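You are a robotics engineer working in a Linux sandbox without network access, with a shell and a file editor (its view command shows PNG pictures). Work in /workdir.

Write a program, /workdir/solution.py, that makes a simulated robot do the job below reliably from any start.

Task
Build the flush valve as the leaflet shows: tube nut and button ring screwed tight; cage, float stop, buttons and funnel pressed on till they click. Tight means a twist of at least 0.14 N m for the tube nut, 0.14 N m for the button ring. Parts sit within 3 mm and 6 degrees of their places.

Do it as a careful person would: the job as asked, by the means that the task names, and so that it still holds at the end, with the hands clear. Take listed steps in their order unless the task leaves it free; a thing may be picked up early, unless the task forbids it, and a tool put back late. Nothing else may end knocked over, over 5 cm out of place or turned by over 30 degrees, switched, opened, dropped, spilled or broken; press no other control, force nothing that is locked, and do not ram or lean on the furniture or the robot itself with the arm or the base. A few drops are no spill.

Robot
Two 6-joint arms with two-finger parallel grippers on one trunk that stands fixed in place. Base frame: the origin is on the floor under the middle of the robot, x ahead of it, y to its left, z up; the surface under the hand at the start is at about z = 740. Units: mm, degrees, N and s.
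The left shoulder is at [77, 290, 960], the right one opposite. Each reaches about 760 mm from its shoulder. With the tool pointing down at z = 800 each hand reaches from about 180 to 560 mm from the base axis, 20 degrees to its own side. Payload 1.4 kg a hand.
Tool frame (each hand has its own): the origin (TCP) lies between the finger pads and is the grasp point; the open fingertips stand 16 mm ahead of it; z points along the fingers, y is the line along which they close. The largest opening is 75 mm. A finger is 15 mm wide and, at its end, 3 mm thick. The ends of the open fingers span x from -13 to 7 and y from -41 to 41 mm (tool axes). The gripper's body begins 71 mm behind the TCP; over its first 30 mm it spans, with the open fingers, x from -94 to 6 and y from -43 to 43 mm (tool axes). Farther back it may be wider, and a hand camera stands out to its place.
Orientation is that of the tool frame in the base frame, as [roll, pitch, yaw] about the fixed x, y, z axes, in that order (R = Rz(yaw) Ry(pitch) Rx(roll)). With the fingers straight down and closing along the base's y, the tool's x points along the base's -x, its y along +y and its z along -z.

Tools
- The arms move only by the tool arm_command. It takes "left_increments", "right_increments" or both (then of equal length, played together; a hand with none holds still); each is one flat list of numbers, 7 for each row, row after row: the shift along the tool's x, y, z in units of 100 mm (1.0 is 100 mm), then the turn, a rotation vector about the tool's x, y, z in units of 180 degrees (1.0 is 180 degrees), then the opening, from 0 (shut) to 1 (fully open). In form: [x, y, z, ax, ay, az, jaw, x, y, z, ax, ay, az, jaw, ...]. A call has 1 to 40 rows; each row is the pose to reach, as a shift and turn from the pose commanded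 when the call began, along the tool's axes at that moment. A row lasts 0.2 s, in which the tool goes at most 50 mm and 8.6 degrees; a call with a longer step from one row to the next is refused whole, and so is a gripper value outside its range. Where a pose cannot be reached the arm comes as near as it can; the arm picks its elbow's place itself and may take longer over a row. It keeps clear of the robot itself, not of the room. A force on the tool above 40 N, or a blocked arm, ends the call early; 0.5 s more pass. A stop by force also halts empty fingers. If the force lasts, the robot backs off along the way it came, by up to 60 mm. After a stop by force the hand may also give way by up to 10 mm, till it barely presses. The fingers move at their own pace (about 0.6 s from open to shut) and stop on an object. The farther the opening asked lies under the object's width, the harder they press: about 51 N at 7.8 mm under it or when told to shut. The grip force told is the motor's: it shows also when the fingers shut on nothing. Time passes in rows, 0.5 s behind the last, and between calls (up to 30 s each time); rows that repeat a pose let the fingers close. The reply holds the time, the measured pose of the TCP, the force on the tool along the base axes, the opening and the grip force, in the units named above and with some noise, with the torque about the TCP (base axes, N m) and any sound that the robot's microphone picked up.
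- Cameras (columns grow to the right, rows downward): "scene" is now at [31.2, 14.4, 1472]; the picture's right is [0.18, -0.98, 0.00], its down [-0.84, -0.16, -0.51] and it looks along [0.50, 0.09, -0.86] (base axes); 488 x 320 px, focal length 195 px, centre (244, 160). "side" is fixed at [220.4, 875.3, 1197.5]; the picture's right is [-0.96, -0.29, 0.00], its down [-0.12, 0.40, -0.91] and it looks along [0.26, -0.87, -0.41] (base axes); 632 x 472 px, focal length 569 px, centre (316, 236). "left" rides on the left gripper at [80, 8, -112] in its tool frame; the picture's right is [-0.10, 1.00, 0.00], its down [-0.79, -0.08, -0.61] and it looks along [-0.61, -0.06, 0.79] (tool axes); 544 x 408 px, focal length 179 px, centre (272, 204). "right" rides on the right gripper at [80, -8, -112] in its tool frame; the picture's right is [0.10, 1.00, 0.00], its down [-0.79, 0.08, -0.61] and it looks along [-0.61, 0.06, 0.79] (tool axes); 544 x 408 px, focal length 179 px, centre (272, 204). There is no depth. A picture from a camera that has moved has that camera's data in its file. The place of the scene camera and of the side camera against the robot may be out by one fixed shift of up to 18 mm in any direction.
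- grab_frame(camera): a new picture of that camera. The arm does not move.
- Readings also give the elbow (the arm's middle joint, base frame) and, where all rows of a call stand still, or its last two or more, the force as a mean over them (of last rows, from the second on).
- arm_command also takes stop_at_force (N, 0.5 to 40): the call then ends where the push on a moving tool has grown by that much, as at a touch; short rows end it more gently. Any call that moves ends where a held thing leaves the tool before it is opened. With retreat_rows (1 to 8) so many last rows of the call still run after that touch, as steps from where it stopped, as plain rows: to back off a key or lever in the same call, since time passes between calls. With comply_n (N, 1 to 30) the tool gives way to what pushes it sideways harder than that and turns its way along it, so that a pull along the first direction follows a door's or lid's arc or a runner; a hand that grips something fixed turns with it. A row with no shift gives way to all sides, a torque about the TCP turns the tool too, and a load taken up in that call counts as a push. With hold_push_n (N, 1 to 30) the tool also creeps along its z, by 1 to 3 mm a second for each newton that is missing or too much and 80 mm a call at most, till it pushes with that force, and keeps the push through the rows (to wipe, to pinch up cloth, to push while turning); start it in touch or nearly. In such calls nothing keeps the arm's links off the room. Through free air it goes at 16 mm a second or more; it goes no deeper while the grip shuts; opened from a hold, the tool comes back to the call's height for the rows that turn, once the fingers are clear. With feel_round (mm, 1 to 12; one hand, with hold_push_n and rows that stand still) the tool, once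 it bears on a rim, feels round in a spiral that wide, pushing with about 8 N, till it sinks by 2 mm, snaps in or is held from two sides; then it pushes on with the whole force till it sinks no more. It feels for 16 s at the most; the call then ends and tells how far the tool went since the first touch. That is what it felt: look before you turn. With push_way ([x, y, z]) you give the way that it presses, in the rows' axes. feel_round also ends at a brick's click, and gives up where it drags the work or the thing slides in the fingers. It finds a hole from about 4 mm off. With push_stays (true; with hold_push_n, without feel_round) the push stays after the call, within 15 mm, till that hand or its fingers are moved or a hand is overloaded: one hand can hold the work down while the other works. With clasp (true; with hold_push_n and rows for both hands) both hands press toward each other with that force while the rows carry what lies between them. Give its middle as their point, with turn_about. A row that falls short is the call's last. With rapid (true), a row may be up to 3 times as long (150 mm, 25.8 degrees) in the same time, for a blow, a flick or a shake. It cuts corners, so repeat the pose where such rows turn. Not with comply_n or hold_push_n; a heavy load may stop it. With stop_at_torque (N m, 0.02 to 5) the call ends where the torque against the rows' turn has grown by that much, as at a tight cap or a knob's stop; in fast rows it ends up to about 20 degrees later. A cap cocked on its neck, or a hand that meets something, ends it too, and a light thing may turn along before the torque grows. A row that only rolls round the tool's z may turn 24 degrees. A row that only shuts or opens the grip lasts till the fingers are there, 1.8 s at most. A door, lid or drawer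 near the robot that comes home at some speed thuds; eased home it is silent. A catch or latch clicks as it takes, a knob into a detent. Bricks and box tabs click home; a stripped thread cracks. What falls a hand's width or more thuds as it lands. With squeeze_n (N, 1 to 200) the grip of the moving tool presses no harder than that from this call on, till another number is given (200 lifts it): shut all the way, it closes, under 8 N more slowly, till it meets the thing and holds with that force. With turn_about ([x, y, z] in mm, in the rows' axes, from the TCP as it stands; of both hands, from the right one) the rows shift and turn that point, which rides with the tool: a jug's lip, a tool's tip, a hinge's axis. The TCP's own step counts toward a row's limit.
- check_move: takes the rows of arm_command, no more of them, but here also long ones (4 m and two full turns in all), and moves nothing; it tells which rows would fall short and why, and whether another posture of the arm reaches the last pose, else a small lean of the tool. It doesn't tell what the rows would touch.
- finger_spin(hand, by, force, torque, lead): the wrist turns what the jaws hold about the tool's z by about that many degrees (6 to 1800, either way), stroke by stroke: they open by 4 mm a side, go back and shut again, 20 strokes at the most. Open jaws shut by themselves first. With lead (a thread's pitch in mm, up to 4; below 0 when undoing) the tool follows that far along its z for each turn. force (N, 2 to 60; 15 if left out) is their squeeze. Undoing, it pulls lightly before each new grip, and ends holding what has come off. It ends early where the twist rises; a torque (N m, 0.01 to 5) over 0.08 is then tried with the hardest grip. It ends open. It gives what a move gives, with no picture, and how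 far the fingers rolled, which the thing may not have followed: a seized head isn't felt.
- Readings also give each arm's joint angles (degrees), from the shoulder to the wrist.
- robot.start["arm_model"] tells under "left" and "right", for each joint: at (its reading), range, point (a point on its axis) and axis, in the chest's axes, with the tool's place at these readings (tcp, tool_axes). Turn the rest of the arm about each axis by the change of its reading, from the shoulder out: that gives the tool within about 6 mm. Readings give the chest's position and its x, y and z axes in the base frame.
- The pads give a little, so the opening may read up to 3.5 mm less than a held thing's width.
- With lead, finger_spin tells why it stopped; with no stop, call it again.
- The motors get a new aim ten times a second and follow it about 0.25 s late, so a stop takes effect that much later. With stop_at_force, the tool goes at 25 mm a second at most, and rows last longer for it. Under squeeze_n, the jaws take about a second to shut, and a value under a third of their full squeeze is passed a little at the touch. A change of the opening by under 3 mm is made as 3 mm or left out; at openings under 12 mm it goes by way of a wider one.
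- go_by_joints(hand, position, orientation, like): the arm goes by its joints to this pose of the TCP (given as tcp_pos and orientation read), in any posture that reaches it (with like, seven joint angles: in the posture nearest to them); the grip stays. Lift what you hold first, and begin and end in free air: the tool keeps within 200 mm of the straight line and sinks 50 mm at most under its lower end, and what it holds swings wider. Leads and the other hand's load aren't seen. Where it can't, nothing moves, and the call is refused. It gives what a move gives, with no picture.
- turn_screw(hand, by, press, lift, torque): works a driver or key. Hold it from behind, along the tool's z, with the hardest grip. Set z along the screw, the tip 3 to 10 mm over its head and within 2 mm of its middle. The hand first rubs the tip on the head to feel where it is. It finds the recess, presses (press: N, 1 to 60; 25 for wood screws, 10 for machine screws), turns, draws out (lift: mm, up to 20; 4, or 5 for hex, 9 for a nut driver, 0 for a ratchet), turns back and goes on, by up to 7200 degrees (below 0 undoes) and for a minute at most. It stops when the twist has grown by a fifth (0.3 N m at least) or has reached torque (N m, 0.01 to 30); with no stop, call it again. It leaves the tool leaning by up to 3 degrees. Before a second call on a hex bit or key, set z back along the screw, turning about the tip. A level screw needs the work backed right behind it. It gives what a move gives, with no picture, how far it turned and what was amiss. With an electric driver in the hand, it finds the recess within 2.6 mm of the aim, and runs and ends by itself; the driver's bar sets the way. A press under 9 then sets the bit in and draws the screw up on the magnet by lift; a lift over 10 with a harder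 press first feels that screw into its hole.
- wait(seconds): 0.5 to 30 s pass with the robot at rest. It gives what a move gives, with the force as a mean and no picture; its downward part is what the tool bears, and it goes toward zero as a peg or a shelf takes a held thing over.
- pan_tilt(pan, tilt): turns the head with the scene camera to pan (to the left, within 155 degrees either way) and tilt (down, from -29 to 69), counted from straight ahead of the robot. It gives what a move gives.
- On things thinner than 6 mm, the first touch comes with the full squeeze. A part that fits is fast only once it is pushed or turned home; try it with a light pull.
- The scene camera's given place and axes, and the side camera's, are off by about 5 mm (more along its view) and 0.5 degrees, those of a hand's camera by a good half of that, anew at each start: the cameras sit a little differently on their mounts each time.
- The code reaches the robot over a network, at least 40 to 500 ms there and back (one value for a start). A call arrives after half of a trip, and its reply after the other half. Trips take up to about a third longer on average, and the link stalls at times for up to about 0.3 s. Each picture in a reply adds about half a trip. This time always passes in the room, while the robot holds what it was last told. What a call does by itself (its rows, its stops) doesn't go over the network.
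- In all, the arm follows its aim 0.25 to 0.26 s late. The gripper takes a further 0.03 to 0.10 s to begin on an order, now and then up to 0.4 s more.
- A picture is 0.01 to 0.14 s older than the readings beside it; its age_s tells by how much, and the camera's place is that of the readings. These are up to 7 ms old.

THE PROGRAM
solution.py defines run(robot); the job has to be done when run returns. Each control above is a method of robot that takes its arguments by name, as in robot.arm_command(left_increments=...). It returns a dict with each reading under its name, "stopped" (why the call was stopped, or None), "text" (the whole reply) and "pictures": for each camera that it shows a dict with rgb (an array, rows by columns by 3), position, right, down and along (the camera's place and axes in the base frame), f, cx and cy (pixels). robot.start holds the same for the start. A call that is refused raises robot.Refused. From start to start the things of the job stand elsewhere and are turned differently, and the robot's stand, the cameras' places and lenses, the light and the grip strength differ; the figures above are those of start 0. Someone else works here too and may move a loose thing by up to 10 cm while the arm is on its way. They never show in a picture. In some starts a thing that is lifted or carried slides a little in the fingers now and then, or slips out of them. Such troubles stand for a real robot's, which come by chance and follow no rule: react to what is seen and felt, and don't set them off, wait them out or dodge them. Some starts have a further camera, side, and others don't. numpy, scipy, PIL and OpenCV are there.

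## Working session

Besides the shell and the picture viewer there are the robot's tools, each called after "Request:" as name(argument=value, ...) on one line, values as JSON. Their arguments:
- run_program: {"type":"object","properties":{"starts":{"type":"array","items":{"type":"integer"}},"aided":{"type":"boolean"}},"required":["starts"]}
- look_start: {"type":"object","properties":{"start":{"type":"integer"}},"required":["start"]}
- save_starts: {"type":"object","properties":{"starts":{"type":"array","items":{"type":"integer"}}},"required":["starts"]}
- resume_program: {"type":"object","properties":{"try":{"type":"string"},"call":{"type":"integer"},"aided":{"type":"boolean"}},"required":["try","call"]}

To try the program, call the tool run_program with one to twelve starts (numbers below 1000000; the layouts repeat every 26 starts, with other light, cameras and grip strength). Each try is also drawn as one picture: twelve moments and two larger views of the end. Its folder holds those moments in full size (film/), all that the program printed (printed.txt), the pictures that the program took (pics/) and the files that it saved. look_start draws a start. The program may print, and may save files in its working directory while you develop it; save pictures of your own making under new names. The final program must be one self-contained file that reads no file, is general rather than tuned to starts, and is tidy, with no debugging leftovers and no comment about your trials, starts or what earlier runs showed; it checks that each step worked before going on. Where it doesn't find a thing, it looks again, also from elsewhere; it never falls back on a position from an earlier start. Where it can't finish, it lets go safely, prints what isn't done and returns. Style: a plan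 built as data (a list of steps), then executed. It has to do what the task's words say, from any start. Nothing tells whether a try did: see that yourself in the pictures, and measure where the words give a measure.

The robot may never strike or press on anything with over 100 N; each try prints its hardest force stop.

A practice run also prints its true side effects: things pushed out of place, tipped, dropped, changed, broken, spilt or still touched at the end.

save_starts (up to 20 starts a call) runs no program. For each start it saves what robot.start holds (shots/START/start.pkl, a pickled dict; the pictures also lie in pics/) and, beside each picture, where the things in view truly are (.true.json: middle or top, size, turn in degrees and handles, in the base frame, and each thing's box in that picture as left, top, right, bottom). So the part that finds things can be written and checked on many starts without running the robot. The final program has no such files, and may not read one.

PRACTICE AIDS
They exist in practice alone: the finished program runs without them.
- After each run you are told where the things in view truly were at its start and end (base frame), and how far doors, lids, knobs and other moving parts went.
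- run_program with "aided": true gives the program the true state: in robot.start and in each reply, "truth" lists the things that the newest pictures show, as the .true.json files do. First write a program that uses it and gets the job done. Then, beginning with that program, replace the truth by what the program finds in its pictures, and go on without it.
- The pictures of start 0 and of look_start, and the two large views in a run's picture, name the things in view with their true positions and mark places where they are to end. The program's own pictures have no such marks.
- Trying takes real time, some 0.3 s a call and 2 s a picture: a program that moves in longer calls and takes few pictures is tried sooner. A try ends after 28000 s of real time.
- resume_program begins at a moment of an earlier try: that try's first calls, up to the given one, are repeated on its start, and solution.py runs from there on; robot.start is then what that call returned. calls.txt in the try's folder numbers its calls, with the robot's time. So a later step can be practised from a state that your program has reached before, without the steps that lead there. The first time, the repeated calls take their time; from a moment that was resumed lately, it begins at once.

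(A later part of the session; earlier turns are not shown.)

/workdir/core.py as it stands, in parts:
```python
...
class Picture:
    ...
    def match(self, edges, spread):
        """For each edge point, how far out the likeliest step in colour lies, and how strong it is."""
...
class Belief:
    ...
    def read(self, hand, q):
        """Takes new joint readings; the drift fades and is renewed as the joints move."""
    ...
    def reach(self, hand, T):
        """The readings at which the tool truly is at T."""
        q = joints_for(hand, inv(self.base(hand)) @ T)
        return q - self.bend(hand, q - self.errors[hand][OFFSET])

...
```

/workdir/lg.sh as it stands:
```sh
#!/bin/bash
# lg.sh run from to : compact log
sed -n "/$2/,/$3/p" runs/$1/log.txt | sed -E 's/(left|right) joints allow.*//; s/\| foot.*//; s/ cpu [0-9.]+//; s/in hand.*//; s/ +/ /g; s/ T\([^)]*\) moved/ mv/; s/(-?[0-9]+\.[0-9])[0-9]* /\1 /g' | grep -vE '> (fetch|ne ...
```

Request:
run_program(starts=[7,25,22,19,8,14], aided=true)

```text
start 7: the program ran to its end; ended at 2464 s after 1459 calls; force stops 0; side effects: valve large is still touched; picture: runs/023_start7/film.png
truly, at the start (base frame, mm): valve foot middle [547.0, 212.0, 790.0], turned -87.0 degrees; valve seal middle [368.0, 428.0, 747.0], turned 46.0 degrees; valve piston middle [472.0, -50.0, 774.0], turned 109.0 degrees; ring float middle [266.0, 348.0, 755.0], turned -66.0 degrees; overflow tube middle [564.0, -81.0, 807.0], turned -106.0 degrees; side float middle [386.0, -30.0, 754.0], turned -110.0 degrees; valve cover middle [403.0, -309.0, 755.0], turned 43.0 degrees; tube nut middle [318.0, 103.0, 747.0], turned 63.0 degrees; valve cage middle [422.0, 246.0, 768.0], turned 56.0 degrees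; float stop middle [470.0, 107.0, 748.0], turned -67.0 degrees; button ring middle [285.0, -293.0, 747.0], turned 39.0 degrees; large flush button middle [364.0, 30.0, 749.0], turned 32.0 degrees; small flush button middle [299.0, -80.0, 747.0], turned 171.0 degrees; overflow funnel middle [391.0, -128.0, 753.0], turned -86.0 degrees
truly, at the end (base frame, mm): valve foot middle [285.0, 104.0, 790.0], turned 76.0 degrees; valve seal middle [283.0, 95.0, 763.0], turned 74.0 degrees; valve piston middle [283.0, 95.0, 804.0], turned 128.0 degrees; ring float middle [283.0, 94.0, 789.0], turned 142.0 degrees; overflow tube middle [298.0, 157.0, 823.0], turned 118.0 degrees; side float middle [270.0, 47.0, 804.0], turned -116.0 degrees; valve cover middle [289.0, 121.0, 864.0], turned 77.0 degrees; tube nut middle [298.0, 158.0, 772.0], turned 134.0 degrees; valve cage middle [283.0, 95.0, 806.0], turned -94.0 degrees; float stop middle [271.0, 47.0, 837.0], turned 140.0 degrees; button ring middle [283.0, 96.0, 870.0], turned -7.0 degrees; large flush button middle [348.0, 1.0, 1043.0], turned -29.0 degrees; small flush button middle [286.0, 108.0, 881.0], turned -93.0 degrees; overflow funnel middle [391.0, -128.0, 753.0], turned -86.0 degrees; leaflet middle [716.0, 126.0, 873.0], turned -88.0 degrees
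1524 Trouble: the small button has not clicked
1546 Trouble: the right hand does not get round the small button
1558 Trouble: the small button is not where it was
1606 Trouble: the small button is not where it was
1662 Trouble: the small button is not where it was
1710 Trouble: the small button is not where it was
1761 Trouble: the small button is not where it was
2218 Trouble: the large button does not get over its seat
2441 Trouble: the right hand falls short on its way
2444 Trouble: there is no place to put the large button down
2446 Trouble: there is no place to put the large button down
2448 Trouble: there is no place to put the large button down
2451 Trouble: there is no place to put the large button down
2453 Trouble: there is no place to put the large button down
2464 UNDONE ['small button', 'large button', 'funnel'] calls 1459 cpu 656

start 25: the program ran to its end; ended at 3412 s after 1537 calls; force stops 0; side effects: valve tube is still touched; valve cage is still touched; picture: runs/023_start25/film.png
truly, at the start (base frame, mm): valve foot middle [599.0, -11.0, 790.0], turned 89.0 degrees; valve seal middle [434.0, 299.0, 747.0], turned -153.0 degrees; valve piston middle [389.0, 517.0, 774.0], turned -38.0 degrees; ring float middle [329.0, 19.0, 755.0], turned -179.0 degrees; overflow tube middle [568.0, -173.0, 807.0], turned -72.0 degrees; side float middle [545.0, 192.0, 754.0], turned -127.0 degrees; valve cover middle [436.0, 16.0, 755.0], turned 61.0 degrees; tube nut middle [333.0, 169.0, 747.0], turned 129.0 degrees; valve cage middle [559.0, 405.0, 768.0], turned -171.0 degrees; float stop middle [402.0, 149.0, 748.0], turned -5.0 degrees; button ring middle [303.0, -115.0, 747.0], turned 37.0 degrees; large flush button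 middle [580.0, -283.0, 749.0], turned -111.0 degrees; small flush button middle [452.0, -111.0, 747.0], turned -177.0 degrees; overflow funnel middle [351.0, -208.0, 753.0], turned -77.0 degrees
truly, at the end (base frame, mm): valve foot middle [211.0, -62.0, 775.0], turned 99.0 degrees; valve seal middle [223.0, -71.0, 751.0], turned -67.0 degrees; valve piston middle [206.0, -71.0, 789.0], turned 143.0 degrees; ring float middle [212.0, -71.0, 774.0], turned 69.0 degrees; overflow tube middle [192.0, -8.0, 804.0], turned 78.0 degrees; side float middle [214.0, -121.0, 792.0], turned -111.0 degrees; valve cover middle [354.0, -25.0, 756.0], turned -38.0 degrees; tube nut middle [209.0, -8.0, 755.0], turned -81.0 degrees; valve cage middle [206.0, -71.0, 791.0], turned 27.0 degrees; float stop middle [202.0, -120.0, 822.0], turned -85.0 degrees; button ring middle [334.0, -9.0, 749.0], turned 108.0 degrees; large flush button middle [390.0, -6.0, 749.0], turned 78.0 degrees; small flush button middle [296.0, 122.0, 747.0], turned 133.0 degrees; overflow funnel middle [351.0, -208.0, 753.0], turned -77.0 degrees
1543 Trouble: the small button is not where it was
1744 Trouble: the small button has not clicked
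1779 Trouble: the fingers missed the small button
1802 Trouble: the small button is not where it was
1863 Trouble: the small button is not where it was
1935 Trouble: the small button is not where it was
2005 Trouble: the small button is not where it was
2328 Trouble: the large button does not get over its seat
2799 Trouble: the large button does not get over its seat
3370 Trouble: the large button does not get over its seat
3396 Trouble: the right hand falls short on its way
3400 Trouble: the right hand falls short on its way
3402 Trouble: the right hand falls short on its way
3408 Trouble: the right hand falls short on its way
3411 UNDONE ['small button', 'large button', 'funnel'] calls 1537 cpu 963

start 22: the program ran to its end; ended at 1785 s after 1474 calls; force stops 0; side effects: none; picture: runs/023_start22/film.png
truly, at the start (base frame, mm): valve foot middle [401.0, 263.0, 790.0], turned -68.0 degrees; valve seal middle [547.0, 265.0, 747.0], turned 16.0 degrees; valve piston middle [627.0, 259.0, 774.0], turned -148.0 degrees; ring float middle [576.0, 396.0, 755.0], turned 17.0 degrees; overflow tube middle [518.0, -11.0, 807.0], turned -69.0 degrees; side float middle [559.0, 464.0, 754.0], turned -34.0 degrees; valve cover middle [517.0, -334.0, 755.0], turned -76.0 degrees; tube nut middle [550.0, 76.0, 747.0], turned -71.0 degrees; valve cage middle [734.0, 363.0, 768.0], turned 157.0 degrees; float stop middle [406.0, 403.0, 748.0], turned -173.0 degrees; button ring middle [439.0, -138.0, 747.0], turned 153.0 degrees; large flush button middle [446.0, 58.0, 749.0], turned 40.0 degrees; small flush button middle [504.0, -187.0, 747.0], turned -176.0 degrees; overflow funnel middle [666.0, 140.0, 753.0], turned -106.0 degrees
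truly, at the end (base frame, mm): valve foot middle [371.0, 184.0, 790.0], turned 83.0 degrees; valve seal middle [370.0, 175.0, 763.0], turned 113.0 degrees; valve piston middle [370.0, 174.0, 804.0], turned -95.0 degrees; ring float middle [370.0, 174.0, 789.0], turned -109.0 degrees; overflow tube middle [377.0, 238.0, 823.0], turned 17.0 degrees; side float middle [364.0, 125.0, 804.0], turned -58.0 degrees; valve cover middle [373.0, 201.0, 864.0], turned 85.0 degrees; tube nut middle [377.0, 238.0, 772.0], turned -69.0 degrees; valve cage middle [370.0, 175.0, 806.0], turned -169.0 degrees; float stop middle [364.0, 125.0, 837.0], turned 142.0 degrees; button ring middle [370.0, 175.0, 870.0], turned -117.0 degrees; large flush button middle [369.0, 165.0, 880.0], turned 66.0 degrees; small flush button middle [371.0, 187.0, 880.0], turned -123.0 degrees; overflow funnel middle [377.0, 238.0, 891.0], turned -5.0 degrees
722 Trouble: the piston does not go on
1785 UNDONE [] calls 1474 cpu 318

start 19: the program ran to its end; ended at 2069 s after 1397 calls; force stops 1, the hardest at 40 N; side effects: none; picture: runs/023_start19/film.png
truly, at the start (base frame, mm): valve foot middle [477.0, -118.0, 790.0], turned -130.0 degrees; valve seal middle [336.0, 152.0, 747.0], turned 126.0 degrees; valve piston middle [266.0, 315.0, 774.0], turned -119.0 degrees; ring float middle [268.0, 49.0, 755.0], turned -132.0 degrees; overflow tube middle [351.0, -290.0, 807.0], turned -104.0 degrees; side float middle [396.0, 37.0, 754.0], turned 128.0 degrees; valve cover middle [529.0, -403.0, 755.0], turned 84.0 degrees; tube nut middle [439.0, -280.0, 747.0], turned -47.0 degrees; valve cage middle [485.0, 256.0, 768.0], turned 144.0 degrees; float stop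 middle [276.0, -142.0, 748.0], turned 39.0 degrees; button ring middle [266.0, -366.0, 747.0], turned -33.0 degrees; large flush button middle [216.0, -232.0, 749.0], turned -5.0 degrees; small flush button middle [312.0, -44.0, 747.0], turned -51.0 degrees; overflow funnel middle [325.0, -231.0, 753.0], turned -176.0 degrees
truly, at the end (base frame, mm): valve foot middle [287.0, 90.0, 790.0], turned 80.0 degrees; valve seal middle [286.0, 81.0, 763.0], turned -89.0 degrees; valve piston middle [286.0, 81.0, 804.0], turned 92.0 degrees; ring float middle [287.0, 82.0, 789.0], turned -145.0 degrees; overflow tube middle [297.0, 144.0, 823.0], turned 58.0 degrees; side float middle [277.0, 32.0, 804.0], turned -30.0 degrees; valve cover middle [291.0, 107.0, 864.0], turned 81.0 degrees; tube nut middle [296.0, 144.0, 772.0], turned 22.0 degrees; valve cage middle [286.0, 81.0, 806.0], turned -19.0 degrees; float stop middle [277.0, 32.0, 837.0], turned 71.0 degrees; button ring middle [287.0, 81.0, 870.0], turned -22.0 degrees; large flush button middle [342.0, -121.0, 749.0], turned 139.0 degrees; small flush button middle [289.0, 93.0, 881.0], turned -162.0 degrees; overflow funnel middle [325.0, -231.0, 753.0], turned -176.0 degrees
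1415 Trouble: the small button has not clicked
1431 Trouble: the left hand does not get round the small button
1442 Trouble: the small button is not where it was
1498 Trouble: the small button is not where it was
1555 Trouble: the small button is not where it was
1628 Trouble: the small button is not where it was
1694 Trouble: the small button is not where it was
1912 Trouble: the large button does not get over its seat
1943 Trouble: the left hand does not get round the large button
1959 Trouble: the left hand does not get round the large button
1975 Trouble: the large button is not where it was
2025 Trouble: the left hand does not get round the large button
2049 Trouble: the left hand does not get round the large button
2062 Trouble: stopped in row 24 (left hand): the force on the tool passed its limit at 40 N (the readings are from after the stop); the commanded pose is now the measured one
2069 UNDONE ['small button', 'large button', 'funnel'] calls 1397 cpu 492

start 8: the program ran to its end; ended at 2687 s after 1493 calls; force stops 2, the hardest at 50 N; side effects: valve large on the floor; picture: runs/023_start8/film.png
truly, at the start (base frame, mm): valve foot middle [511.0, -83.0, 790.0], turned -55.0 degrees; valve seal middle [297.0, 179.0, 747.0], turned -11.0 degrees; valve piston middle [309.0, 275.0, 774.0], turned 41.0 degrees; ring float middle [406.0, 173.0, 755.0], turned 25.0 degrees; overflow tube middle [410.0, -210.0, 807.0], turned -105.0 degrees; side float middle [381.0, 309.0, 754.0], turned -72.0 degrees; valve cover middle [313.0, -92.0, 755.0], turned 154.0 degrees; tube nut middle [522.0, -224.0, 747.0], turned -92.0 degrees; valve cage middle [643.0, 192.0, 768.0], turned 101.0 degrees; float stop middle [477.0, 34.0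, 748.0], turned -34.0 degrees; button ring middle [289.0, -300.0, 747.0], turned 131.0 degrees; large flush button middle [263.0, -181.0, 749.0], turned 58.0 degrees; small flush button middle [570.0, -431.0, 747.0], turned 36.0 degrees; overflow funnel middle [531.0, -338.0, 753.0], turned 156.0 degrees
truly, at the end (base frame, mm): valve foot middle [235.0, -348.0, 790.0], turned -73.0 degrees; valve seal middle [232.0, -339.0, 763.0], turned 47.0 degrees; valve piston middle [232.0, -340.0, 804.0], turned 30.0 degrees; ring float middle [233.0, -341.0, 789.0], turned 41.0 degrees; overflow tube middle [251.0, -401.0, 823.0], turned 104.0 degrees; side float middle [217.0, -292.0, 804.0], turned -88.0 degrees; valve cover middle [553.0, -221.0, 755.0], turned -9.0 degrees; tube nut middle [251.0, -401.0, 772.0], turned 103.0 degrees; valve cage middle [232.0, -340.0, 806.0], turned -128.0 degrees; float stop middle [217.0, -292.0, 837.0], turned -97.0 degrees; button ring middle [527.0, -217.0, 762.0], turned -45.0 degrees; large flush button middle [811.0, -270.0, 10.0], turned -156.0 degrees; small flush button middle [538.0, -219.0, 773.0], turned 78.0 degrees; overflow funnel middle [509.0, -356.0, 753.0], turned -148.0 degrees
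1669 Trouble: the small button has not clicked
1689 Trouble: the small button is not where it was
1711 Trouble: the small button is not where it was
1777 Trouble: the small button is not where it was
1837 Trouble: the small button is not where it was
1892 Trouble: the small button is not where it was
1956 Trouble: the small button is not where it was
2014 Trouble: stopped in row 22 (right hand): the force on the tool passed its limit at 50 N (the readings are from after the stop); the commanded pose is now the measured one
2071 Trouble: stopped in row 2 (right hand): the force on the tool passed its limit at 44 N (the readings are from after the stop); the commanded pose is now the measured one
2122 Trouble: the large button is not where it was
2400 Trouble: cannot find the large button
2582 Trouble: no grasp brings the large button nearer to its place
2633 Trouble: no grasp brings the large button nearer to its place
2679 Trouble: no grasp brings the large button nearer to its place
2687 UNDONE ['small button', 'large button', 'funnel'] calls 1493 cpu 521

start 14: the program ran to its end; ended at 1134 s after 690 calls; force stops 0; side effects: valve piston is still touched; picture: runs/023_start14/film.png
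truly, at the start (base frame, mm): valve foot middle [517.0, 126.0, 790.0], turned 83.0 degrees; valve seal middle [488.0, 259.0, 747.0], turned 100.0 degrees; valve piston middle [569.0, 263.0, 774.0], turned 168.0 degrees; ring float middle [456.0, 400.0, 755.0], turned -151.0 degrees; overflow tube middle [552.0, -198.0, 807.0], turned -117.0 degrees; side float middle [699.0, 133.0, 754.0], turned -78.0 degrees; valve cover middle [573.0, -319.0, 755.0], turned 100.0 degrees; tube nut middle [452.0, -83.0, 747.0], turned 47.0 degrees; valve cage middle [668.0, 282.0, 768.0], turned -104.0 degrees; float stop middle [685.0, 77.0, 748.0], turned -128.0 degrees; button ring middle [465.0, -184.0, 747.0], turned -123.0 degrees; large flush button middle [618.0, 59.0, 749.0], turned 125.0 degrees; small flush button middle [451.0, -248.0, 747.0], turned -162.0 degrees; overflow funnel middle [709.0, -250.0, 753.0], turned -51.0 degrees
truly, at the end (base frame, mm): valve foot middle [447.0, 66.0, 790.0], turned 102.0 degrees; valve seal middle [446.0, 58.0, 813.0], turned 90.0 degrees; valve piston middle [429.0, 85.0, 980.0], turned 45.0 degrees; ring float middle [456.0, 400.0, 755.0], turned -151.0 degrees; overflow tube middle [435.0, 120.0, 823.0], turned -167.0 degrees; side float middle [699.0, 133.0, 754.0], turned -78.0 degrees; valve cover middle [573.0, -319.0, 755.0], turned 100.0 degrees; tube nut middle [435.0, 120.0, 772.0], turned -65.0 degrees; valve cage middle [668.0, 282.0, 768.0], turned -104.0 degrees; float stop middle [685.0, 77.0, 748.0], turned -128.0 degrees; button ring middle [465.0, -184.0, 747.0], turned -123.0 degrees; large flush button middle [618.0, 59.0, 749.0], turned 125.0 degrees; small flush button middle [451.0, -248.0, 747.0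], turned -162.0 degrees; overflow funnel middle [709.0, -250.0, 753.0], turned -51.0 degrees
1102 Trouble: the right hand falls short on its way
1105 Trouble: there is no place to put the piston down
1108 Trouble: there is no place to put the piston down
1111 Trouble: there is no place to put the piston down
1114 Trouble: there is no place to put the piston down
1117 Trouble: there is no place to put the piston down
1120 Trouble: there is no place to put the piston down
1134 UNDONE ['piston', 'ring float', 'cage', 'side float', 'float stop', 'cover', 'button ring', 'small button', 'large button', 'funnel'] calls 690 cpu 158
```

```bash
cd /workdir; for s in 7 25 22 19 8 14; do echo $s $(grep '== check' runs/023_start$s/log.txt | awk '{printf "%s:%s/%d ", $4,$NF,$1}'); grep RESULT runs/023_start$s/log.txt | cut -c1-150; done
```

```text
7 survey:30/40 foot:133/215 tube:203/309 nut:559/737 seal:594/785 piston:632/833 ring:663/874 cage:740/966 side:781/1018 float:831/1077 cover:883/1133 button:1051/1410 small:1237/1760 large:1454/2452
  40.0 RESULT WRONG [] missing [] yaw 0.2 err 0.6 leaflet 
25 survey:30/49 foot:104/194 tube:151/254 nut:347/607 seal:389/679 piston:446/781 ring:476/832 cage:554/951 side:587/999 float:621/1057 cover:674/1119 button:865/1504 small:1119/2004 large:1536/3407
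  49.6 RESULT WRONG [('button ring', 9, 0), ('small button', 0, 178)] missing [] yaw 0.7 err 1.1 leaflet 
22 survey:34/44 foot:64/112 tube:110/160 nut:313/459 seal:351/517 piston:732/801 ring:762/844 cage:878/991 side:924/1045 float:969/1097 cover:1021/1164 button:1225/1483 small:1325/1605 large:1403/1688 funnel:1472/1775
  44.2 RESULT WRONG [('small button', 0, 178)] missing [] yaw 0.2 err 0.5 leaflet 
19 survey:31/41 foot:127/200 tube:201/292 nut:476/653 seal:519/707 piston:567/757 ring:603/800 cage:700/893 side:736/938 float:789/991 cover:841/1058 button:1019/1350 small:1208/1693 large:1395/2062
  41.9 RESULT WRONG [] missing [] yaw -0.7 err 0.4 leaflet 
8 survey:34/51 foot:82/159 tube:123/213 nut:392/650 seal:426/703 piston:461/762 ring:506/818 cage:596/964 side:647/1025 float:710/1111 cover:780/1205 button:964/1562 small:1172/1956 large:1492/2678
  51.2 RESULT WRONG [] missing [] yaw 1.6 err 0.4 leaflet 
14 survey:31/50 foot:55/119 tube:92/174 nut:615/935 seal:643/994 piston:685/1119
  50.5 RESULT WRONG [] missing [] yaw -0.3 err 0.5 leaflet 
```

View /workdir/runs/023_start22/film.png

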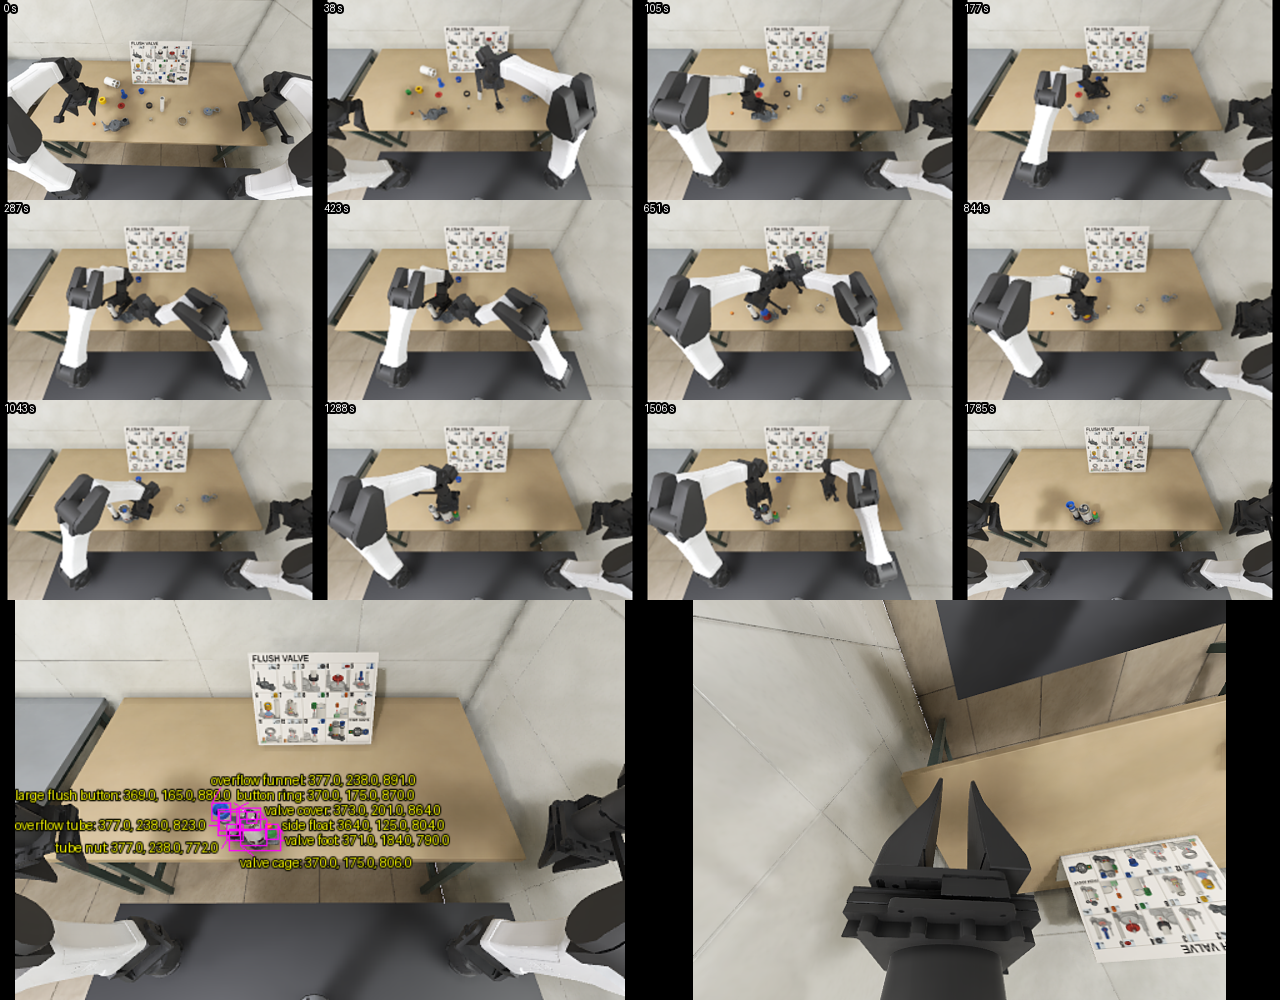

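```bash
cd /workdir && python3 - <<'EOF'
import os,glob,re,numpy as np
t0=None
for s in (7,25,22,19,8,14):
    d='runs/023_start%d/'%s; f=sorted(glob.glob(d+'ov/*.pkl')); n=np.array([int(x[-8:-4]) for x in f]); t=np.array([os.path.getmtime(x) for x in f]); t0=t0 or t[0]
    sim={int(m[2]):float(m[1]) for m in re.finditer(r'^ *([\d.]+) +look . #(\d+)',open(d+'log.txt').read(),re.M)}
    print(s,' '.join('%d:%d/%d'%(n[k],sim[n[k]],(t[k]-t0)/60) for k in np.linspace(0,len(n)-1,12).astype(int)),'pics',len(f))
EOF
./lg.sh 023_start7 '> mount small' 'not clicked' 200 | tail -48
```

```text
7 30:40/0 166:270/3 277:396/6 427:575/12 594:785/18 711:944/22 818:1066/25 922:1178/29 1092:1480/40 1196:1662/46 1314:1981/53 1442:2427/64 pics 426
25 30:49/0 151:254/3 297:518/10 431:763/15 562:964/20 679:1137/25 798:1370/33 946:1678/42 1073:1893/55 1214:2228/83 1352:2695/120 1531:3386/177 pics 450
22 34:44/0 157:213/3 340:504/11 444:592/13 544:651/15 644:707/17 774:862/21 912:1031/25 1046:1204/30 1198:1449/41 1348:1632/46 1472:1775/51 pics 442
19 31:41/0 167:256/3 263:373/6 419:584/12 554:746/17 674:872/20 796:1014/24 892:1132/28 1032:1371/38 1159:1578/44 1279:1839/51 1391:2048/55 pics 397
8 34:51/0 154:266/3 310:520/11 467:773/17 584:950/21 713:1122/26 835:1313/32 997:1609/44 1118:1826/52 1245:2154/61 1374:2418/65 1492:2678/69 pics 468
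14 31:50/0 75:156/1 118:224/2 151:260/3 218:369/6 286:469/9 354:569/11 417:655/14 485:752/17 552:850/21 625:955/24 672:1095/28 pics 165
2427.8 look l #1442 foot:0 tube:0 nuut:21 cage:0 coer:0 bung:0 laon:67 smon:0 fuel:65 :: large button mv [-0. 0.1 0.1] seat off [ 0.1 6.5 22.82] tilt [-0.3 0.1] 
2427.8 look l #1442 foot:0 tube:0 nuut:9 cage:0 siat:20 flop:0 coer:0 bung:0 laon:67 smon:0 fuel:65 :: large button mv [-0. 0.1 0.1] seat off [ 0.6 -8.6 22.86] tilt [ 0. -0.5] 
2427.8 look l #1442 foot:0 tube:0 nuut:25 cage:0 coer:16 bung:0 laon:67 smon:0 fuel:65 :: large button mv [-0. 0.1 0.1] seat off [ 2.6 11.1 22.78] tilt [-0.3 0.3] 
2427.8 > relocate
2427.8 > park right
2433.2 #1443 arm r rows 5 453.7 -22.4 939.8 F 4 2 -1 M -0.0 -0.0 0.0 jaw 23.5 0 
2433.2 slow route 3.3 2
2441.3 #1444 arm r rows 40 221.3 -279.6 1546.9 F 0 0 -4 M -0.0 -0.0 0.0 jaw 23.5 0 right hand out of reach, approached as far as the arm can: row 20 (row 20: the arm can't take that pose from this pos
2441.3 PRINT Trouble: the right hand falls short on its way
2441.3 > free_hands large button
2442.1 #1445 arm l rows 1 {'squeeze_n': 35} 321.0 27.2 917.6 F 0 -0 0 M 0.0 0.0 0.0 jaw 19.7 32 
2443.7 #1446 arm l rows 5 322.8 28.3 936.0 F -0 -0 -1 M 0.0 -0.0 0.0 jaw 19.7 33 
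2443.7 > put_aside left
2443.7 PRINT Trouble: there is no place to put the large button down
2443.7 > free_hands large button
2444.5 #1447 arm l rows 1 {'squeeze_n': 35} 322.8 28.3 936.1 F -0 -0 -1 M -0.0 0.0 0.0 jaw 19.7 32 
2445.9 #1448 arm l rows 4 322.1 28.4 957.6 F 0 -0 -1 M -0.0 -0.0 0.0 jaw 19.7 32 
2445.9 > put_aside left
2445.9 PRINT Trouble: there is no place to put the large button down
2445.9 > free_hands large button
2446.8 #1449 arm l rows 1 {'squeeze_n': 35} 322.1 28.4 957.6 F 0 -0 -1 M -0.0 -0.0 -0.0 jaw 19.7 32 
2448.2 #1450 arm l rows 4 323.7 27.7 980.0 F -3 2 -3 M -0.0 -0.0 0.0 jaw 19.7 32 
2448.2 > put_aside left
2448.2 PRINT Trouble: there is no place to put the large button down
2448.2 > free_hands large button
2449.0 #1451 arm l rows 1 {'squeeze_n': 35} 323.2 27.8 980.0 F -2 1 -1 M -0.0 -0.0 0.0 jaw 19.7 32 
2450.6 #1452 arm l rows 5 323.0 28.6 997.3 F -3 1 -1 M 0.0 -0.0 -0.0 jaw 19.7 32 
2450.6 > put_aside left
2450.6 PRINT Trouble: there is no place to put the large button down
2450.6 > free_hands large button
2451.4 #1453 arm l rows 1 {'squeeze_n': 35} 323.0 28.6 997.3 F -2 1 -1 M -0.0 -0.0 0.0 jaw 19.7 33 
2452.8 #1454 arm l rows 4 322.8 28.5 1018.2 F -2 2 -1 M 0.0 -0.0 -0.0 jaw 19.7 32 
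2452.8 > put_aside left
2452.8 PRINT Trouble: there is no place to put the large button down
2452.8 < attempt False
2452.8 == checkpoint large button call 1454
2452.8 > free_hands large button
2453.7 #1455 arm l rows 1 {'squeeze_n': 35} 322.8 28.5 1018.2 F -2 1 -1 M -0.0 0.0 -0.0 jaw 19.7 32 
2455.3 #1456 arm l rows 5 325.6 24.7 1036.7 F 3 -2 2 M 0.0 0.0 -0.0 jaw 19.7 32 
2455.3 > put_aside left
2455.3 > park left
2455.3 > free_hands large button
2456.1 #1457 arm l rows 1 {'squeeze_n': 35} 326.2 25.4 1036.4 F -0 -1 0 M -0.0 0.0 -0.0 jaw 19.7 32 
2457.5 #1458 arm l rows 4 345.7 6.2 1058.5 F -2 2 -2 M 0.0 -0.0 0.0 jaw 19.7 32 
2457.5 > put_aside left
2457.5 > park right
2464.2 #1459 arm r rows 28 203.1 -464.5 1003.6 F -1 -0 0 M -0.0 -0.0 -0.0 jaw 23.5 0 
2464.2 PRINT UNDONE ['small button', 'large button', 'funnel'] calls 1459
```

```bash
cd /workdir && cat > lg2.sh <<'EOF'
#!/bin/bash
# lg2.sh run t0 t1 [keep-regex for ratings] : compact log by sim time
awk -v a=$2 -v b=$3 '$1>=a && $1<=b' runs/$1/log.txt | python3 -c "
import sys,re
keep=re.compile('${4:-foot}')
out=[]
for l in sys.stdin:
    l=re.sub(r' +',' ',l.strip()); t,_,l=l.partition(' ')
    if re.match(r'[<>] (fetch|next_move [a-z ]+\(\(|travel|close_on|bring_on|hover|pick|free_hands|search|attempt|mount .*\(|leave|watch .*T)',l): continue
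    if l.startswith('look'):
        w=l.split(); out.append('  L'+w[1]+w[2]+' '+' '.join(x for x in w[3:-2] if keep.match(x))); continue
    if ' moved ' in l:
        l=re.sub(r'\| foot.*|^.* moved|in hand.*','',l); out[-1]+=' mv'+re.sub(r'(\.\d)\d+',r'\1',l).replace('[ ','[').replace(' ]',']').replace('seat ',''); continue
    l=re.sub(r' arm | rows ',' ',l); l=re.sub(r' cpu.*|(left|right) hand out of reach.*',lambda m:' OOR' if 'reach' in m[0] else '',l); l=re.sub(r'M \S+ \S+ (\S+)',r'M\1',l); l=re.sub(r'stopped in row (\d+).*',r'STOP\1',l).replace('squeeze_n','sq').replace(\"'\",'')
    out.append(l[:130])
print('\n'.join(out))
"
EOF
chmod +x lg2.sh; ./lg2.sh 023_start7 1411 1560 'foot|smon|coer'
```

```text
#1052 r 19 430.7 -83.4 840.8 F -1 -1 1 M-0.05 jaw 63.8 0
  Lr#1054 foot:64 coer:77 smon:65 mv [-0. -0. -0.] 
< hollowness 0.037928905
< next_move (left,G(h12.5 l90),0.00,T(230,70,747;yaw -90 tilt 90),False)
> seize left small button G(h12.5 l90) 0.00 35
> park right
#1056 r 19 210.4 -462.2 993.0 F 2 0 2 M-0.06 jaw 63.8 0
#1057 l 3 330.8 42.5 921.9 F -0 0 -1 M0.00 jaw 64.4 0
#1058 l 1 {sq: 200} 331.8 42.7 923.2 F 1 -0 -0 M0.00 jaw 27.4 0
#1059 l 10 298.0 -76.5 799.9 F 0 2 0 M0.00 jaw 27.4 0
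#1060 l 3 299.5 -81.5 787.7 F 0 -1 0 M-0.03 jaw 27.4 0
  Ll#1061 foot:61 coer:65 smon:55 mv [-0. -0. -0.] 
#1062 l 4 298.6 -81.5 766.5 F 4 -4 -0 M-0.05 jaw 27.4 0
  Ll#1064 foot:60 smon:72 mv [-0. 0. -0.] 
#1065 l 2 300.2 -83.2 763.5 F -0 0 1 M-0.03 jaw 27.4 0
  Ll#1066 foot:58 smon:68 mv [-0. -0. -0.] 
#1067 l 2 298.7 -81.7 762.0 F 2 -1 -0 M-0.05 jaw 27.4 0
  Ll#1068 foot:58 smon:70 mv [0. -0. -0.] 
#1069 l 2 297.7 -80.5 763.9 F 1 -1 -2 M-0.05 jaw 27.4 0
  Ll#1070 foot:58 smon:67 mv [0. 0. -0.] 
#1071 l 1 {sq: 35} 298.2 -80.6 765.0 F -1 1 -0 M0.00 jaw 13.7 33
#1072 l 4 298.9 -80.7 792.9 F 0 0 -1 M-0.02 jaw 13.7 33
  Ll#1073 foot:60 coer:70 smon:77 mv [0.2 -0.2 -0.3] 
> put_down left T(230,70,747;yaw -90 tilt 90)
#1074 l 18 226.9 62.2 784.2 F 1 -2 -2 M-0.07 jaw 13.7 32
  Ll#1075 foot:51 coer:57 smon:57 mv [0.2 -0.4 -0.4] 
#1076 l 4 230.2 60.1 768.3 F 0 -1 1 M0.00 jaw 13.7 33
#1077 l 5 228.8 59.1 760.5 F -0 1 0 M-0.02 jaw 13.7 33
#1078 l 3 229.1 59.2 760.6 F 1 -2 -0 M0.02 jaw 13.7 33
#1079 l 1 {sq: 200} 229.0 59.2 760.5 F -1 0 1 M-0.06 jaw 22.7 0
#1080 l 4 228.8 59.7 795.7 F 0 0 -2 M0.00 jaw 22.7 0
  Ll#1082 foot:53 coer:43 smon:50 mv [0.3 -0.2 0.] 
> check_ends small button
> hollowness small button True
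#1083 l 20 332.7 -61.9 856.7 F -2 2 -0 M-0.05 jaw 22.7 0
#1084 l 5 331.7 -63.0 814.9 F 0 -0 -0 M-0.08 jaw 22.7 0
  Ll#1085 foot:65 coer:60 smon:56 mv [0.2 0.3 0.] 
< hollowness 0.031255938
< next_move (right,G(h12.5 l-40),-180.00,None,True)
> seize right small button G(h12.5 l-40) -180.00 35
> park left
#1087 l 4 332.0 -63.4 871.5 F -1 2 -2 M-0.01 jaw 22.7 0
#1088 l 21 213.1 449.5 1004.5 F 1 0 0 M0.00 jaw 22.7 0
#1089 r 1 {sq: 200} 210.2 -462.4 993.3 F 0 -0 -0 M-0.02 jaw 26.8 0
#1090 r 28 229.2 55.5 792.4 F 0 -1 2 M0.04 jaw 26.8 0
  Lr#1092 foot:63 coer:74 smon:72 mv [-0. -0. -0.] 
#1093 r 2 225.4 57.2 790.7 F 1 0 0 M0.05 jaw 26.8 0
#1094 r 4 224.4 54.2 772.1 F 0 -1 1 M0.00 jaw 26.8 0
  Lr#1096 foot:73 coer:73 smon:62 mv [-0. -0. -0.] 
#1097 r 2 226.4 56.3 772.9 F -0 -0 1 M0.00 jaw 26.8 0
  Lr#1098 foot:63 coer:74 smon:66 mv [-0. 0. -0.] 
#1099 r 1 {sq: 35} 227.3 57.0 772.6 F -0 -0 1 M0.02 jaw 13.6 33
#1100 r 4 226.9 55.9 800.6 F 1 0 -1 M-0.03 jaw 13.6 32
  Lr#1102 foot:61 coer:76 smon:64 mv [-0.4 -0.5 -0.6] 
#1103 r 31 318.9 65.3 912.2 F -1 0 0 M-0.02 jaw 13.6 33
#1104 l 20 433.5 69.7 965.8 F -2 0 1 M0.01 jaw 22.7 0
< watch (left)
  Lr#1105 coer:13 smon:76 mv [0.1 -0.6 -1.7] off [0.2 -1.9 16.9] tilt [0. -0.5] 
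  Ll#1107 coer:32 smon:47 mv [-0.2 0.1 -1.3] off [0.3 -1.7 15.6] tilt [-0.2 -1.4] 
#1108 r 3 317.3 64.6 909.3 F -0 -2 -0 M0.01 jaw 13.6 32
  Lr#1109 coer:11 smon:83 mv [0.4 0. 0.] off [-0.3 -1.3 13.5] tilt [0. 0.3] 
  Ll#1111 coer:37 smon:65 mv [-0.1 0. -0.6] off [-0.2 -1.1 12.9] tilt [0.3 1.3] 
#1112 r 2 316.1 64.9 905.7 F 0 1 -0 M-0.02 jaw 13.6 33
  Lr#1113 coer:15 smon:65 mv [-0.6 0.6 -0.5] off [-0.0 1.1 8.8] tilt [0.1 -0.9] 
  Ll#1115 coer:38 smon:56 mv [0.1 -0.1 -0.2] off [-0.0 1.1 8.6] tilt [0.2 -0.7] 
#1116 r 2 317.7 63.9 910.2 F 0 1 -0 M0.02 jaw 13.6 32
  Lr#1117 coer:11 smon:73 mv [-0.3 0.2 -0.] off [-0.4 -0.1 12.9] tilt [0.1 -0.2] 
  Ll#1119 coer:37 smon:64 mv [-0. 0. 0.2] off [-0.4 -0.1 13.1] tilt [0.1 -0.3] 
#1120 r 8 316.5 64.8 902.5 F 0 1 1 M0.01 jaw 13.6 32
  Lr#1121 coer:16 smon:75 mv [0.6 -0.7 0.4] off [-0.1 0.9 5.9] tilt [-0.3 0.1] 
  Ll#1123 coer:42 smon:61 mv [0.1 -0.1 -0.1] off [-0.1 0.8 5.8] tilt [-0.4 0.2] 
> press right small button
#1124 r 1 {sq: 200} 316.6 64.3 900.2 F -0 -3 0 M-0.06 jaw 13.5 56
#1125 r 4 313.8 65.6 894.7 F 0 -2 8 M0.03 jaw 13.5 56
#1126 r 4 313.6 65.5 892.5 F 0 3 16 M-0.05 jaw 13.5 56
#1127 r 4 313.1 65.8 892.4 F 1 2 16 M-0.02 jaw 13.5 56  OOR
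#1128 r 5 313.4 65.5 892.4 F 1 2 16 M0.00 jaw 13.5 56
#1129 r 3 313.8 65.1 892.4 F 0 3 16 M-0.02 jaw 13.5 56
#1130 r 1 {sq: 200} 312.9 62.5 890.5 F -0 -0 15 M0.02 jaw 23.4 0
#1131 r 4 313.6 62.2 893.2 F 2 7 8 M0.00 jaw 23.6 1
  Lr#1132 coer:39 smon:69 mv [0.8 -0.8 -0.2] off [-0.1 0.2 -0.1] tilt [-0.4 0.3] 
  Ll#1134 coer:56 smon:36 mv [-0. 0.1 1.] off [-0. 0.2 0.8] tilt [-0.6 0.7] 
PRINT Trouble: the small button has not clicked
> mount small button
> regrip small button
> seize right small button G(h12.5 l5) 75.00 35 4
> park left
#1135 l 20 214.2 448.0 1001.2 F 1 0 -0 M0.01 jaw 22.7 0
#1136 r 3 308.6 57.0 895.6 F 0 -0 3 M-0.02 jaw 23.5 0
#1137 r 1 {sq: 200} 308.7 57.1 895.5 F -0 -1 2 M-0.02 jaw 23.5 0
#1138 r 17 321.4 63.8 895.3 F 6 5 18 M0.10 jaw 23.3 0
  Lr#1140 foot:50 coer:30 smon:26 mv [-0.2 -0.2 0.] off [0.0 0.2 0.8] tilt [-0.5 0.7] 
#1141 r 4 319.9 63.7 896.1 F 3 2 9 M0.07 jaw 23.5 1
#1142 r 3 320.2 63.6 896.9 F 6 6 10 M0.07 jaw 23.5 1
  Lr#1143 foot:64 coer:43 smon:55 mv [-6.6 -2.6 -0.1] off [-0.1 0.2 0.7] tilt [-0.4 0.5] 
#1144 r 3 318.8 64.1 896.7 F 5 2 5 M-0.01 jaw 23.6 1
  Lr#1145 foot:58 coer:42 smon:61 mv [-0.4 -0.3 -0.] off [-0.1 0.2 0.7] tilt [-0.3 0.4] 
#1146 r 2 314.9 64.3 897.1 F 3 0 4 M-0.01 jaw 23.6 1
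  Lr#1147 foot:67 coer:42 smon:68 mv [-4.2 0.2 0.] off [-0.1 0.1 0.7] tilt [-0.2 0.4] 
#1148 r 2 311.7 65.7 897.8 F 5 4 7 M0.00 jaw 23.7 1
  Lr#1149 foot:62 coer:39 smon:26 mv [-0.4 0.1 -0.] off [-0.1 0.1 0.7] tilt [-0.2 0.4] 
PRINT Trouble: the right hand does not get round the small button
> park left
> park right
#1150 r 3 297.9 62.8 907.7 F -2 -4 -2 M-0.05 jaw 23.5 0
#1151 r 18 196.5 -465.6 985.8 F -0 0 -1 M0.07 jaw 23.5 0
> mount small button
> regrip small button
> seize right small button G(h12.5 l10) 75.00 35 4
#1152 r 1 {sq: 200} 196.7 -465.3 985.9 F 1 -1 -0 M-0.01 jaw 23.5 0
#1153 r 18 296.8 46.3 859.1 F -1 -3 2 M-0.04 jaw 23.4 0
  Lr#1154 foot:0 coer:0 mv [0. 0. 0.] off [-0.1 0.1 0.7] tilt [-0.2 0.4] 
  Lr#1154 foot:26 coer:0 mv [0. 0. 0.] off [-0.1 0.1 0.7] tilt [-0.2 0.4] 
  Lr#1154 foot:31 coer:0 mv [0. 0. 0.] off [-0.1 0.1 0.7] tilt [-0.2 0.4] 
  Lr#1154 foot:4 coer:0 mv [0. 0. 0.] off [-0.1 0.1 0.7] tilt [-0.2 0.4] 
  Lr#1154 foot:0 coer:0 mv [0. 0. 0.] off [-0.1 0.1 0.7] tilt [-0.2 0.4] 
  Lr#1154 foot:0 coer:6 mv [0. 0. 0.] off [-0.1 0.1 0.7] tilt [-0.2 0.4] 
  Lr#1155 foot:0 coer:0 mv [0. 0. 0.] off [-0.1 0.1 0.7] tilt [-0.2 0.4] 
  Lr#1155 foot:0 coer:0 mv [0. 0. 0.] off [-0.1 0.1 0.7] tilt [-0.2 0.4] 
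  Lr#1155 foot:31 coer:0 mv [0. 0. 0.] off [-0.1 0.1 0.7] tilt [-0.2 0.4] 
  Lr#1155 foot:0 coer:0 mv [0. 0. 0.] off [-0.1 0.1 0.7] tilt [-0.2 0.4] 
  Lr#1155 foot:0 coer:0 mv [0. 0. 0.] off [-0.1 0.1 0.7] tilt [-0.2 0.4] 
  Lr#1155 foot:0 coer:8 mv [0. 0. 0.] off [-0.1 0.1 0.7] tilt [-0.2 0.4] 
> lose foot
PRINT Trouble: the small button is not where it was
> park left
> park right
```

```bash
cd /workdir && for s in 7 25 22 19 8 14; do echo == $s; grep -E 'out of reach' runs/023_start$s/log.txt | head -3 | sed -E 's/F .*jaw//' | cut -c1-400; done; sed -n '1127p' runs/023_start7/calls.txt | cut -c1-300; ls runs/023_start7; grep -rhoE 'out of reach, approached.*' runs/0[01]*/printed.txt runs/0[01]*/log.txt 2>/dev/null | awk '{ if (length($0)>260) print }' | head -3 | cut -c1-700
```

```text
== 7
1055.1     #800 arm r rows 18  456.0 -88.0 955.0  38.0 0  right hand out of reach, approached as far as the arm can: row 16 (row 16: the arm would meet the other arm; short by 9.0 mm and 2.0 degrees)
1518.7     #1127 arm r rows 4  313.1 65.8 892.4  13.5 56  right hand out of reach, approached as far as the arm can: row 1 (row 1: the arm would meet the robot's body; short by 13.0 mm and 2.0 degrees)
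1951.8     #1303 arm r rows 28  244.6 -470.2 1119.9  23.5 0  right hand out of reach, approached as far as the arm can: row 6 (row 6: joint 4 at its end (1 is at the shoulder); short by 22.0 mm and 5.0 degrees)
== 25
1733.5     #998 arm l rows 4  311.7 39.2 891.3  13.3 60  left hand out of reach, approached as far as the arm can: row 2 (row 2: the arm would meet the robot's body; short by 7.0 mm and 1.0 degrees)
2066.6     #1132 arm l rows 26  323.9 100.0 1095.4  23.3 0  left hand out of reach, approached as far as the arm can: row 14 (row 14: the arm would meet the other arm; short by 8.0 mm and 1.0 degrees)
2551.0     #1316 arm r rows 40  145.4 -452.5 1398.3  28.9 0  right hand out of reach, approached as far as the arm can: row 18 (row 18: the arm can't take that pose from this posture; short by 6.0 mm and 1.0 degrees)
== 22
 552.1     #371 arm l rows 4  375.7 185.6 875.2  20.4 33  left hand out of reach, approached as far as the arm can: row 2 (row 2: the arm would meet the other arm; short by 3.0 mm and 1.0 degrees)
 554.5     #375 arm l rows 3  375.5 185.3 875.2  20.4 33  left hand out of reach, approached as far as the arm can: row 1 (row 1: the arm would meet the other arm; short by 3.0 mm and 1.0 degrees)
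 557.3     #380 arm l rows 3  375.5 185.2 875.2  20.4 34  left hand out of reach, approached as far as the arm can: row 1 (row 1: the arm would meet the other arm; short by 3.0 mm and 2.0 degrees)
== 19
1409.9     #1073 arm l rows 4  282.7 33.5 891.3  13.5 58  left hand out of reach, approached as far as the arm can: row 2 (row 2: the arm would meet the robot's body; short by 14.0 mm and 3.0 degrees)
== 8
 738.5     #442 arm r rows 18  451.3 -80.2 921.5  27.5 0  right hand out of reach, approached as far as the arm can: row 17 (row 17: the arm would meet the other arm; short by 18.0 mm and 4.0 degrees)
 739.9     #443 arm r rows 5  450.9 -79.2 921.6  27.5 0  right hand out of reach, approached as far as the arm can: row 2 (row 2: the arm would meet the other arm; short by 6.0 mm and 8.0 degrees)
1018.9     #638 arm l rows 11 {'stop_at_force': 15} 327.7 34.8 822.6  28.9 33  left hand out of reach, approached as far as the arm can: row 8 (row 8: the arm would meet the other arm; short by 4.0 mm and 0.0 degrees)
== 14
1102.3     #673 arm r rows 33  220.5 16.8 986.8  23.8 0  right hand out of reach, approached as far as the arm can: row 2 (row 2: the arm would meet the other arm; short by 12.0 mm and 1.0 degrees)
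1122.2     #687 arm l rows 4  427.1 81.3 1005.8  20.5 36  left hand out of reach, approached as far as the arm can: row 2 (row 2: joint 4 at its end (1 is at the shoulder); short by 17.0 mm and 2.0 degrees)
1124.6     #689 arm l rows 4  426.8 81.4 1006.0  20.5 36  left hand out of reach, approached as far as the arm can: row 2 (row 2: joint 4 at its end (1 is at the shoulder); short by 17.0 mm and 2.0 degrees)
1127 1518.7 s arm_command
calls.txt
ck_button_ring.pkl
ck_cage.pkl
ck_cover.pkl
ck_float_stop.pkl
ck_foot.pkl
ck_large_button.pkl
ck_nut.pkl
ck_piston.pkl
ck_ring_float.pkl
ck_seal.pkl
ck_side_float.pkl
ck_small_button.pkl
ck_survey.pkl
ck_tube.pkl
film
film.png
log.txt
ov
pics
printed.txt
solution.py
tour.pkl
out of reach, approached as far as the arm can': "row 7 (row 7: the arm can't take that pose from this posture; short by 17.0 mm and 1.0 degrees)", "right joints allow a turn about the tool's z of": [100.0, 0.0], 'chest position': [0.1, 0.2, 960.2], 'chest axes': [[1.0, 0.0, 0.0], [0.0, 1.0, 0.0], [0.0, 0.0, 1.0]], 'head pan, tilt': [6.3, 55.0], 'pictures': {}}
```

```bash
cd /workdir && grep -rhoE '.{0,260}on the row.s line.{0,80}' runs/*/printed.txt runs/*/log.txt 2>/dev/null | cut -c1-420 | head -5; echo; grep -rhE 'out of reach' runs/*/log.txt | sed -E 's/.*as far as the arm can: //; s/[0-9.]+/N/g' | sort | uniq -c | sort -rn | head -12 | cut -c1-300; echo; grep -E '#(1303|1304|1444|1459) ' runs/023_start7/log.txt | cut -c1-420; grep -E '#(673|674|800|801) a' runs/023_start14/log.txt runs/023_start7/log.txt | cut -c1-330
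```

```text
  EXTRA 62.5 {'stopped': "stopped in row 1 (left hand): the force on the tool changed by as much as was asked; the commanded pose now lies on the row's line, as far along as the tool got", 'stopped in row 1 (left hand)': "the force on t
he tool changed by as much as was asked; the commanded pose now lies on the row's line, as far along as the tool got"}
STOP stopped in row 1 (left hand): the force on the tool changed by as much as was asked; the commanded pose now lies on the row's line, as far along as the tool got
  EXTRA 160.7 {'stopped': "stopped in row 1 (right hand): the force on the tool changed by as much as was asked; the commanded pose now lies on the row's line, as far along as the tool got", 'stopped in row 1 (right hand)': "the force on 
the tool changed by as much as was asked; the commanded pose now lies on the row's line, as far along as the tool got"}

     93 row N (row N: the arm would meet the other arm; short by N mm and N degrees)
     52 row N (row N: the arm would meet the robot's body; short by N mm and N degrees)
      9 row N (row N: joint N at its end (N is at the shoulder); short by N mm and N degrees)
      4 row N (row N: the arm can't take that pose from this posture; short by N mm and N degrees)
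      2 row N (row N: the arm would meet the other arm; short by N mm and N degrees) | the right forearm leant on something, up to N N
      1 {'stopped': None, 'time_s': N, 'right_tcp_pos': [N, -N, N], 'right_orientation': [N, N, N], 'right_contact_force': [N, -N, N], 'right_ft_torque': [-N, -N, -N], 'right_opening': N, 'right_gripper_force': N, 'right_joint angles': [N, N, N, N, N, N, N], 'right_elbow': [N, -N, N], 'right hand ou
      1 row N (row N: the arm would meet the other arm; short by N mm and N degrees) | the right wrist leant on something, up to N N
      1   EXTRA N {'right hand out of reach, approached as far as the arm can': "row N (row N: the arm can't take that pose from this posture; short by N mm and N degrees)"}

1951.8     #1303 arm r rows 28  244.6 -470.2 1119.9 F -1 0 -2 M -0.01 -0.08 0.05 jaw 23.5 0  right hand out of reach, approached as far as the arm can: row 6 (row 6: joint 4 at its end (1 is at the shoulder); short by 22.0 mm and 5.0 degrees)
1957.8     #1304 arm r rows 12  400.2 -176.2 945.7 F 0 -0 0 M -0.01 -0.02 -0.01 jaw 23.5 0  
2441.3     #1444 arm r rows 40  221.3 -279.6 1546.9 F 0 0 -4 M -0.01 -0.04 0.03 jaw 23.5 0  right hand out of reach, approached as far as the arm can: row 20 (row 20: the arm can't take that pose from this posture; short by 18.0 mm and 3.0 degrees)
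2464.2     #1459 arm r rows 28  203.1 -464.5 1003.6 F -1 -0 0 M -0.01 -0.02 -0.04 jaw 23.5 0  
runs/023_start14/log.txt:1102.3     #673 arm r rows 33  220.5 16.8 986.8 F 1 2 -0 M 0.08 -0.06 0.01 jaw 23.8 0  right hand out of reach, approached as far as the arm can: row 2 (row 2: the arm would meet the other arm; short by 12.0 mm and 1.0 degrees)
runs/023_start14/log.txt:1103.4     #674 arm l rows 1 {'squeeze_n': 35} 421.7 80.7 886.7 F -0 0 1 M -0.03 -0.11 -0.01 jaw 20.5 35  
runs/023_start7/log.txt: 890.1     #674 arm l rows 2  445.6 228.3 771.4 F 1 -0 -0 M -0.03 0.01 0.01 jaw 69.9 0  
runs/023_start7/log.txt:1055.1     #800 arm r rows 18  456.0 -88.0 955.0 F -2 -2 1 M 0.01 0.11 0.08 jaw 38.0 0  right hand out of reach, approached as far as the arm can: row 16 (row 16: the arm would meet the other arm; short by 9.0 mm and 2.0 degrees)
runs/023_start7/log.txt:1057.1     #801 arm r rows 6  462.6 -49.1 943.6 F -2 0 0 M -0.05 0.01 -0.04 jaw 38.0 0  
```

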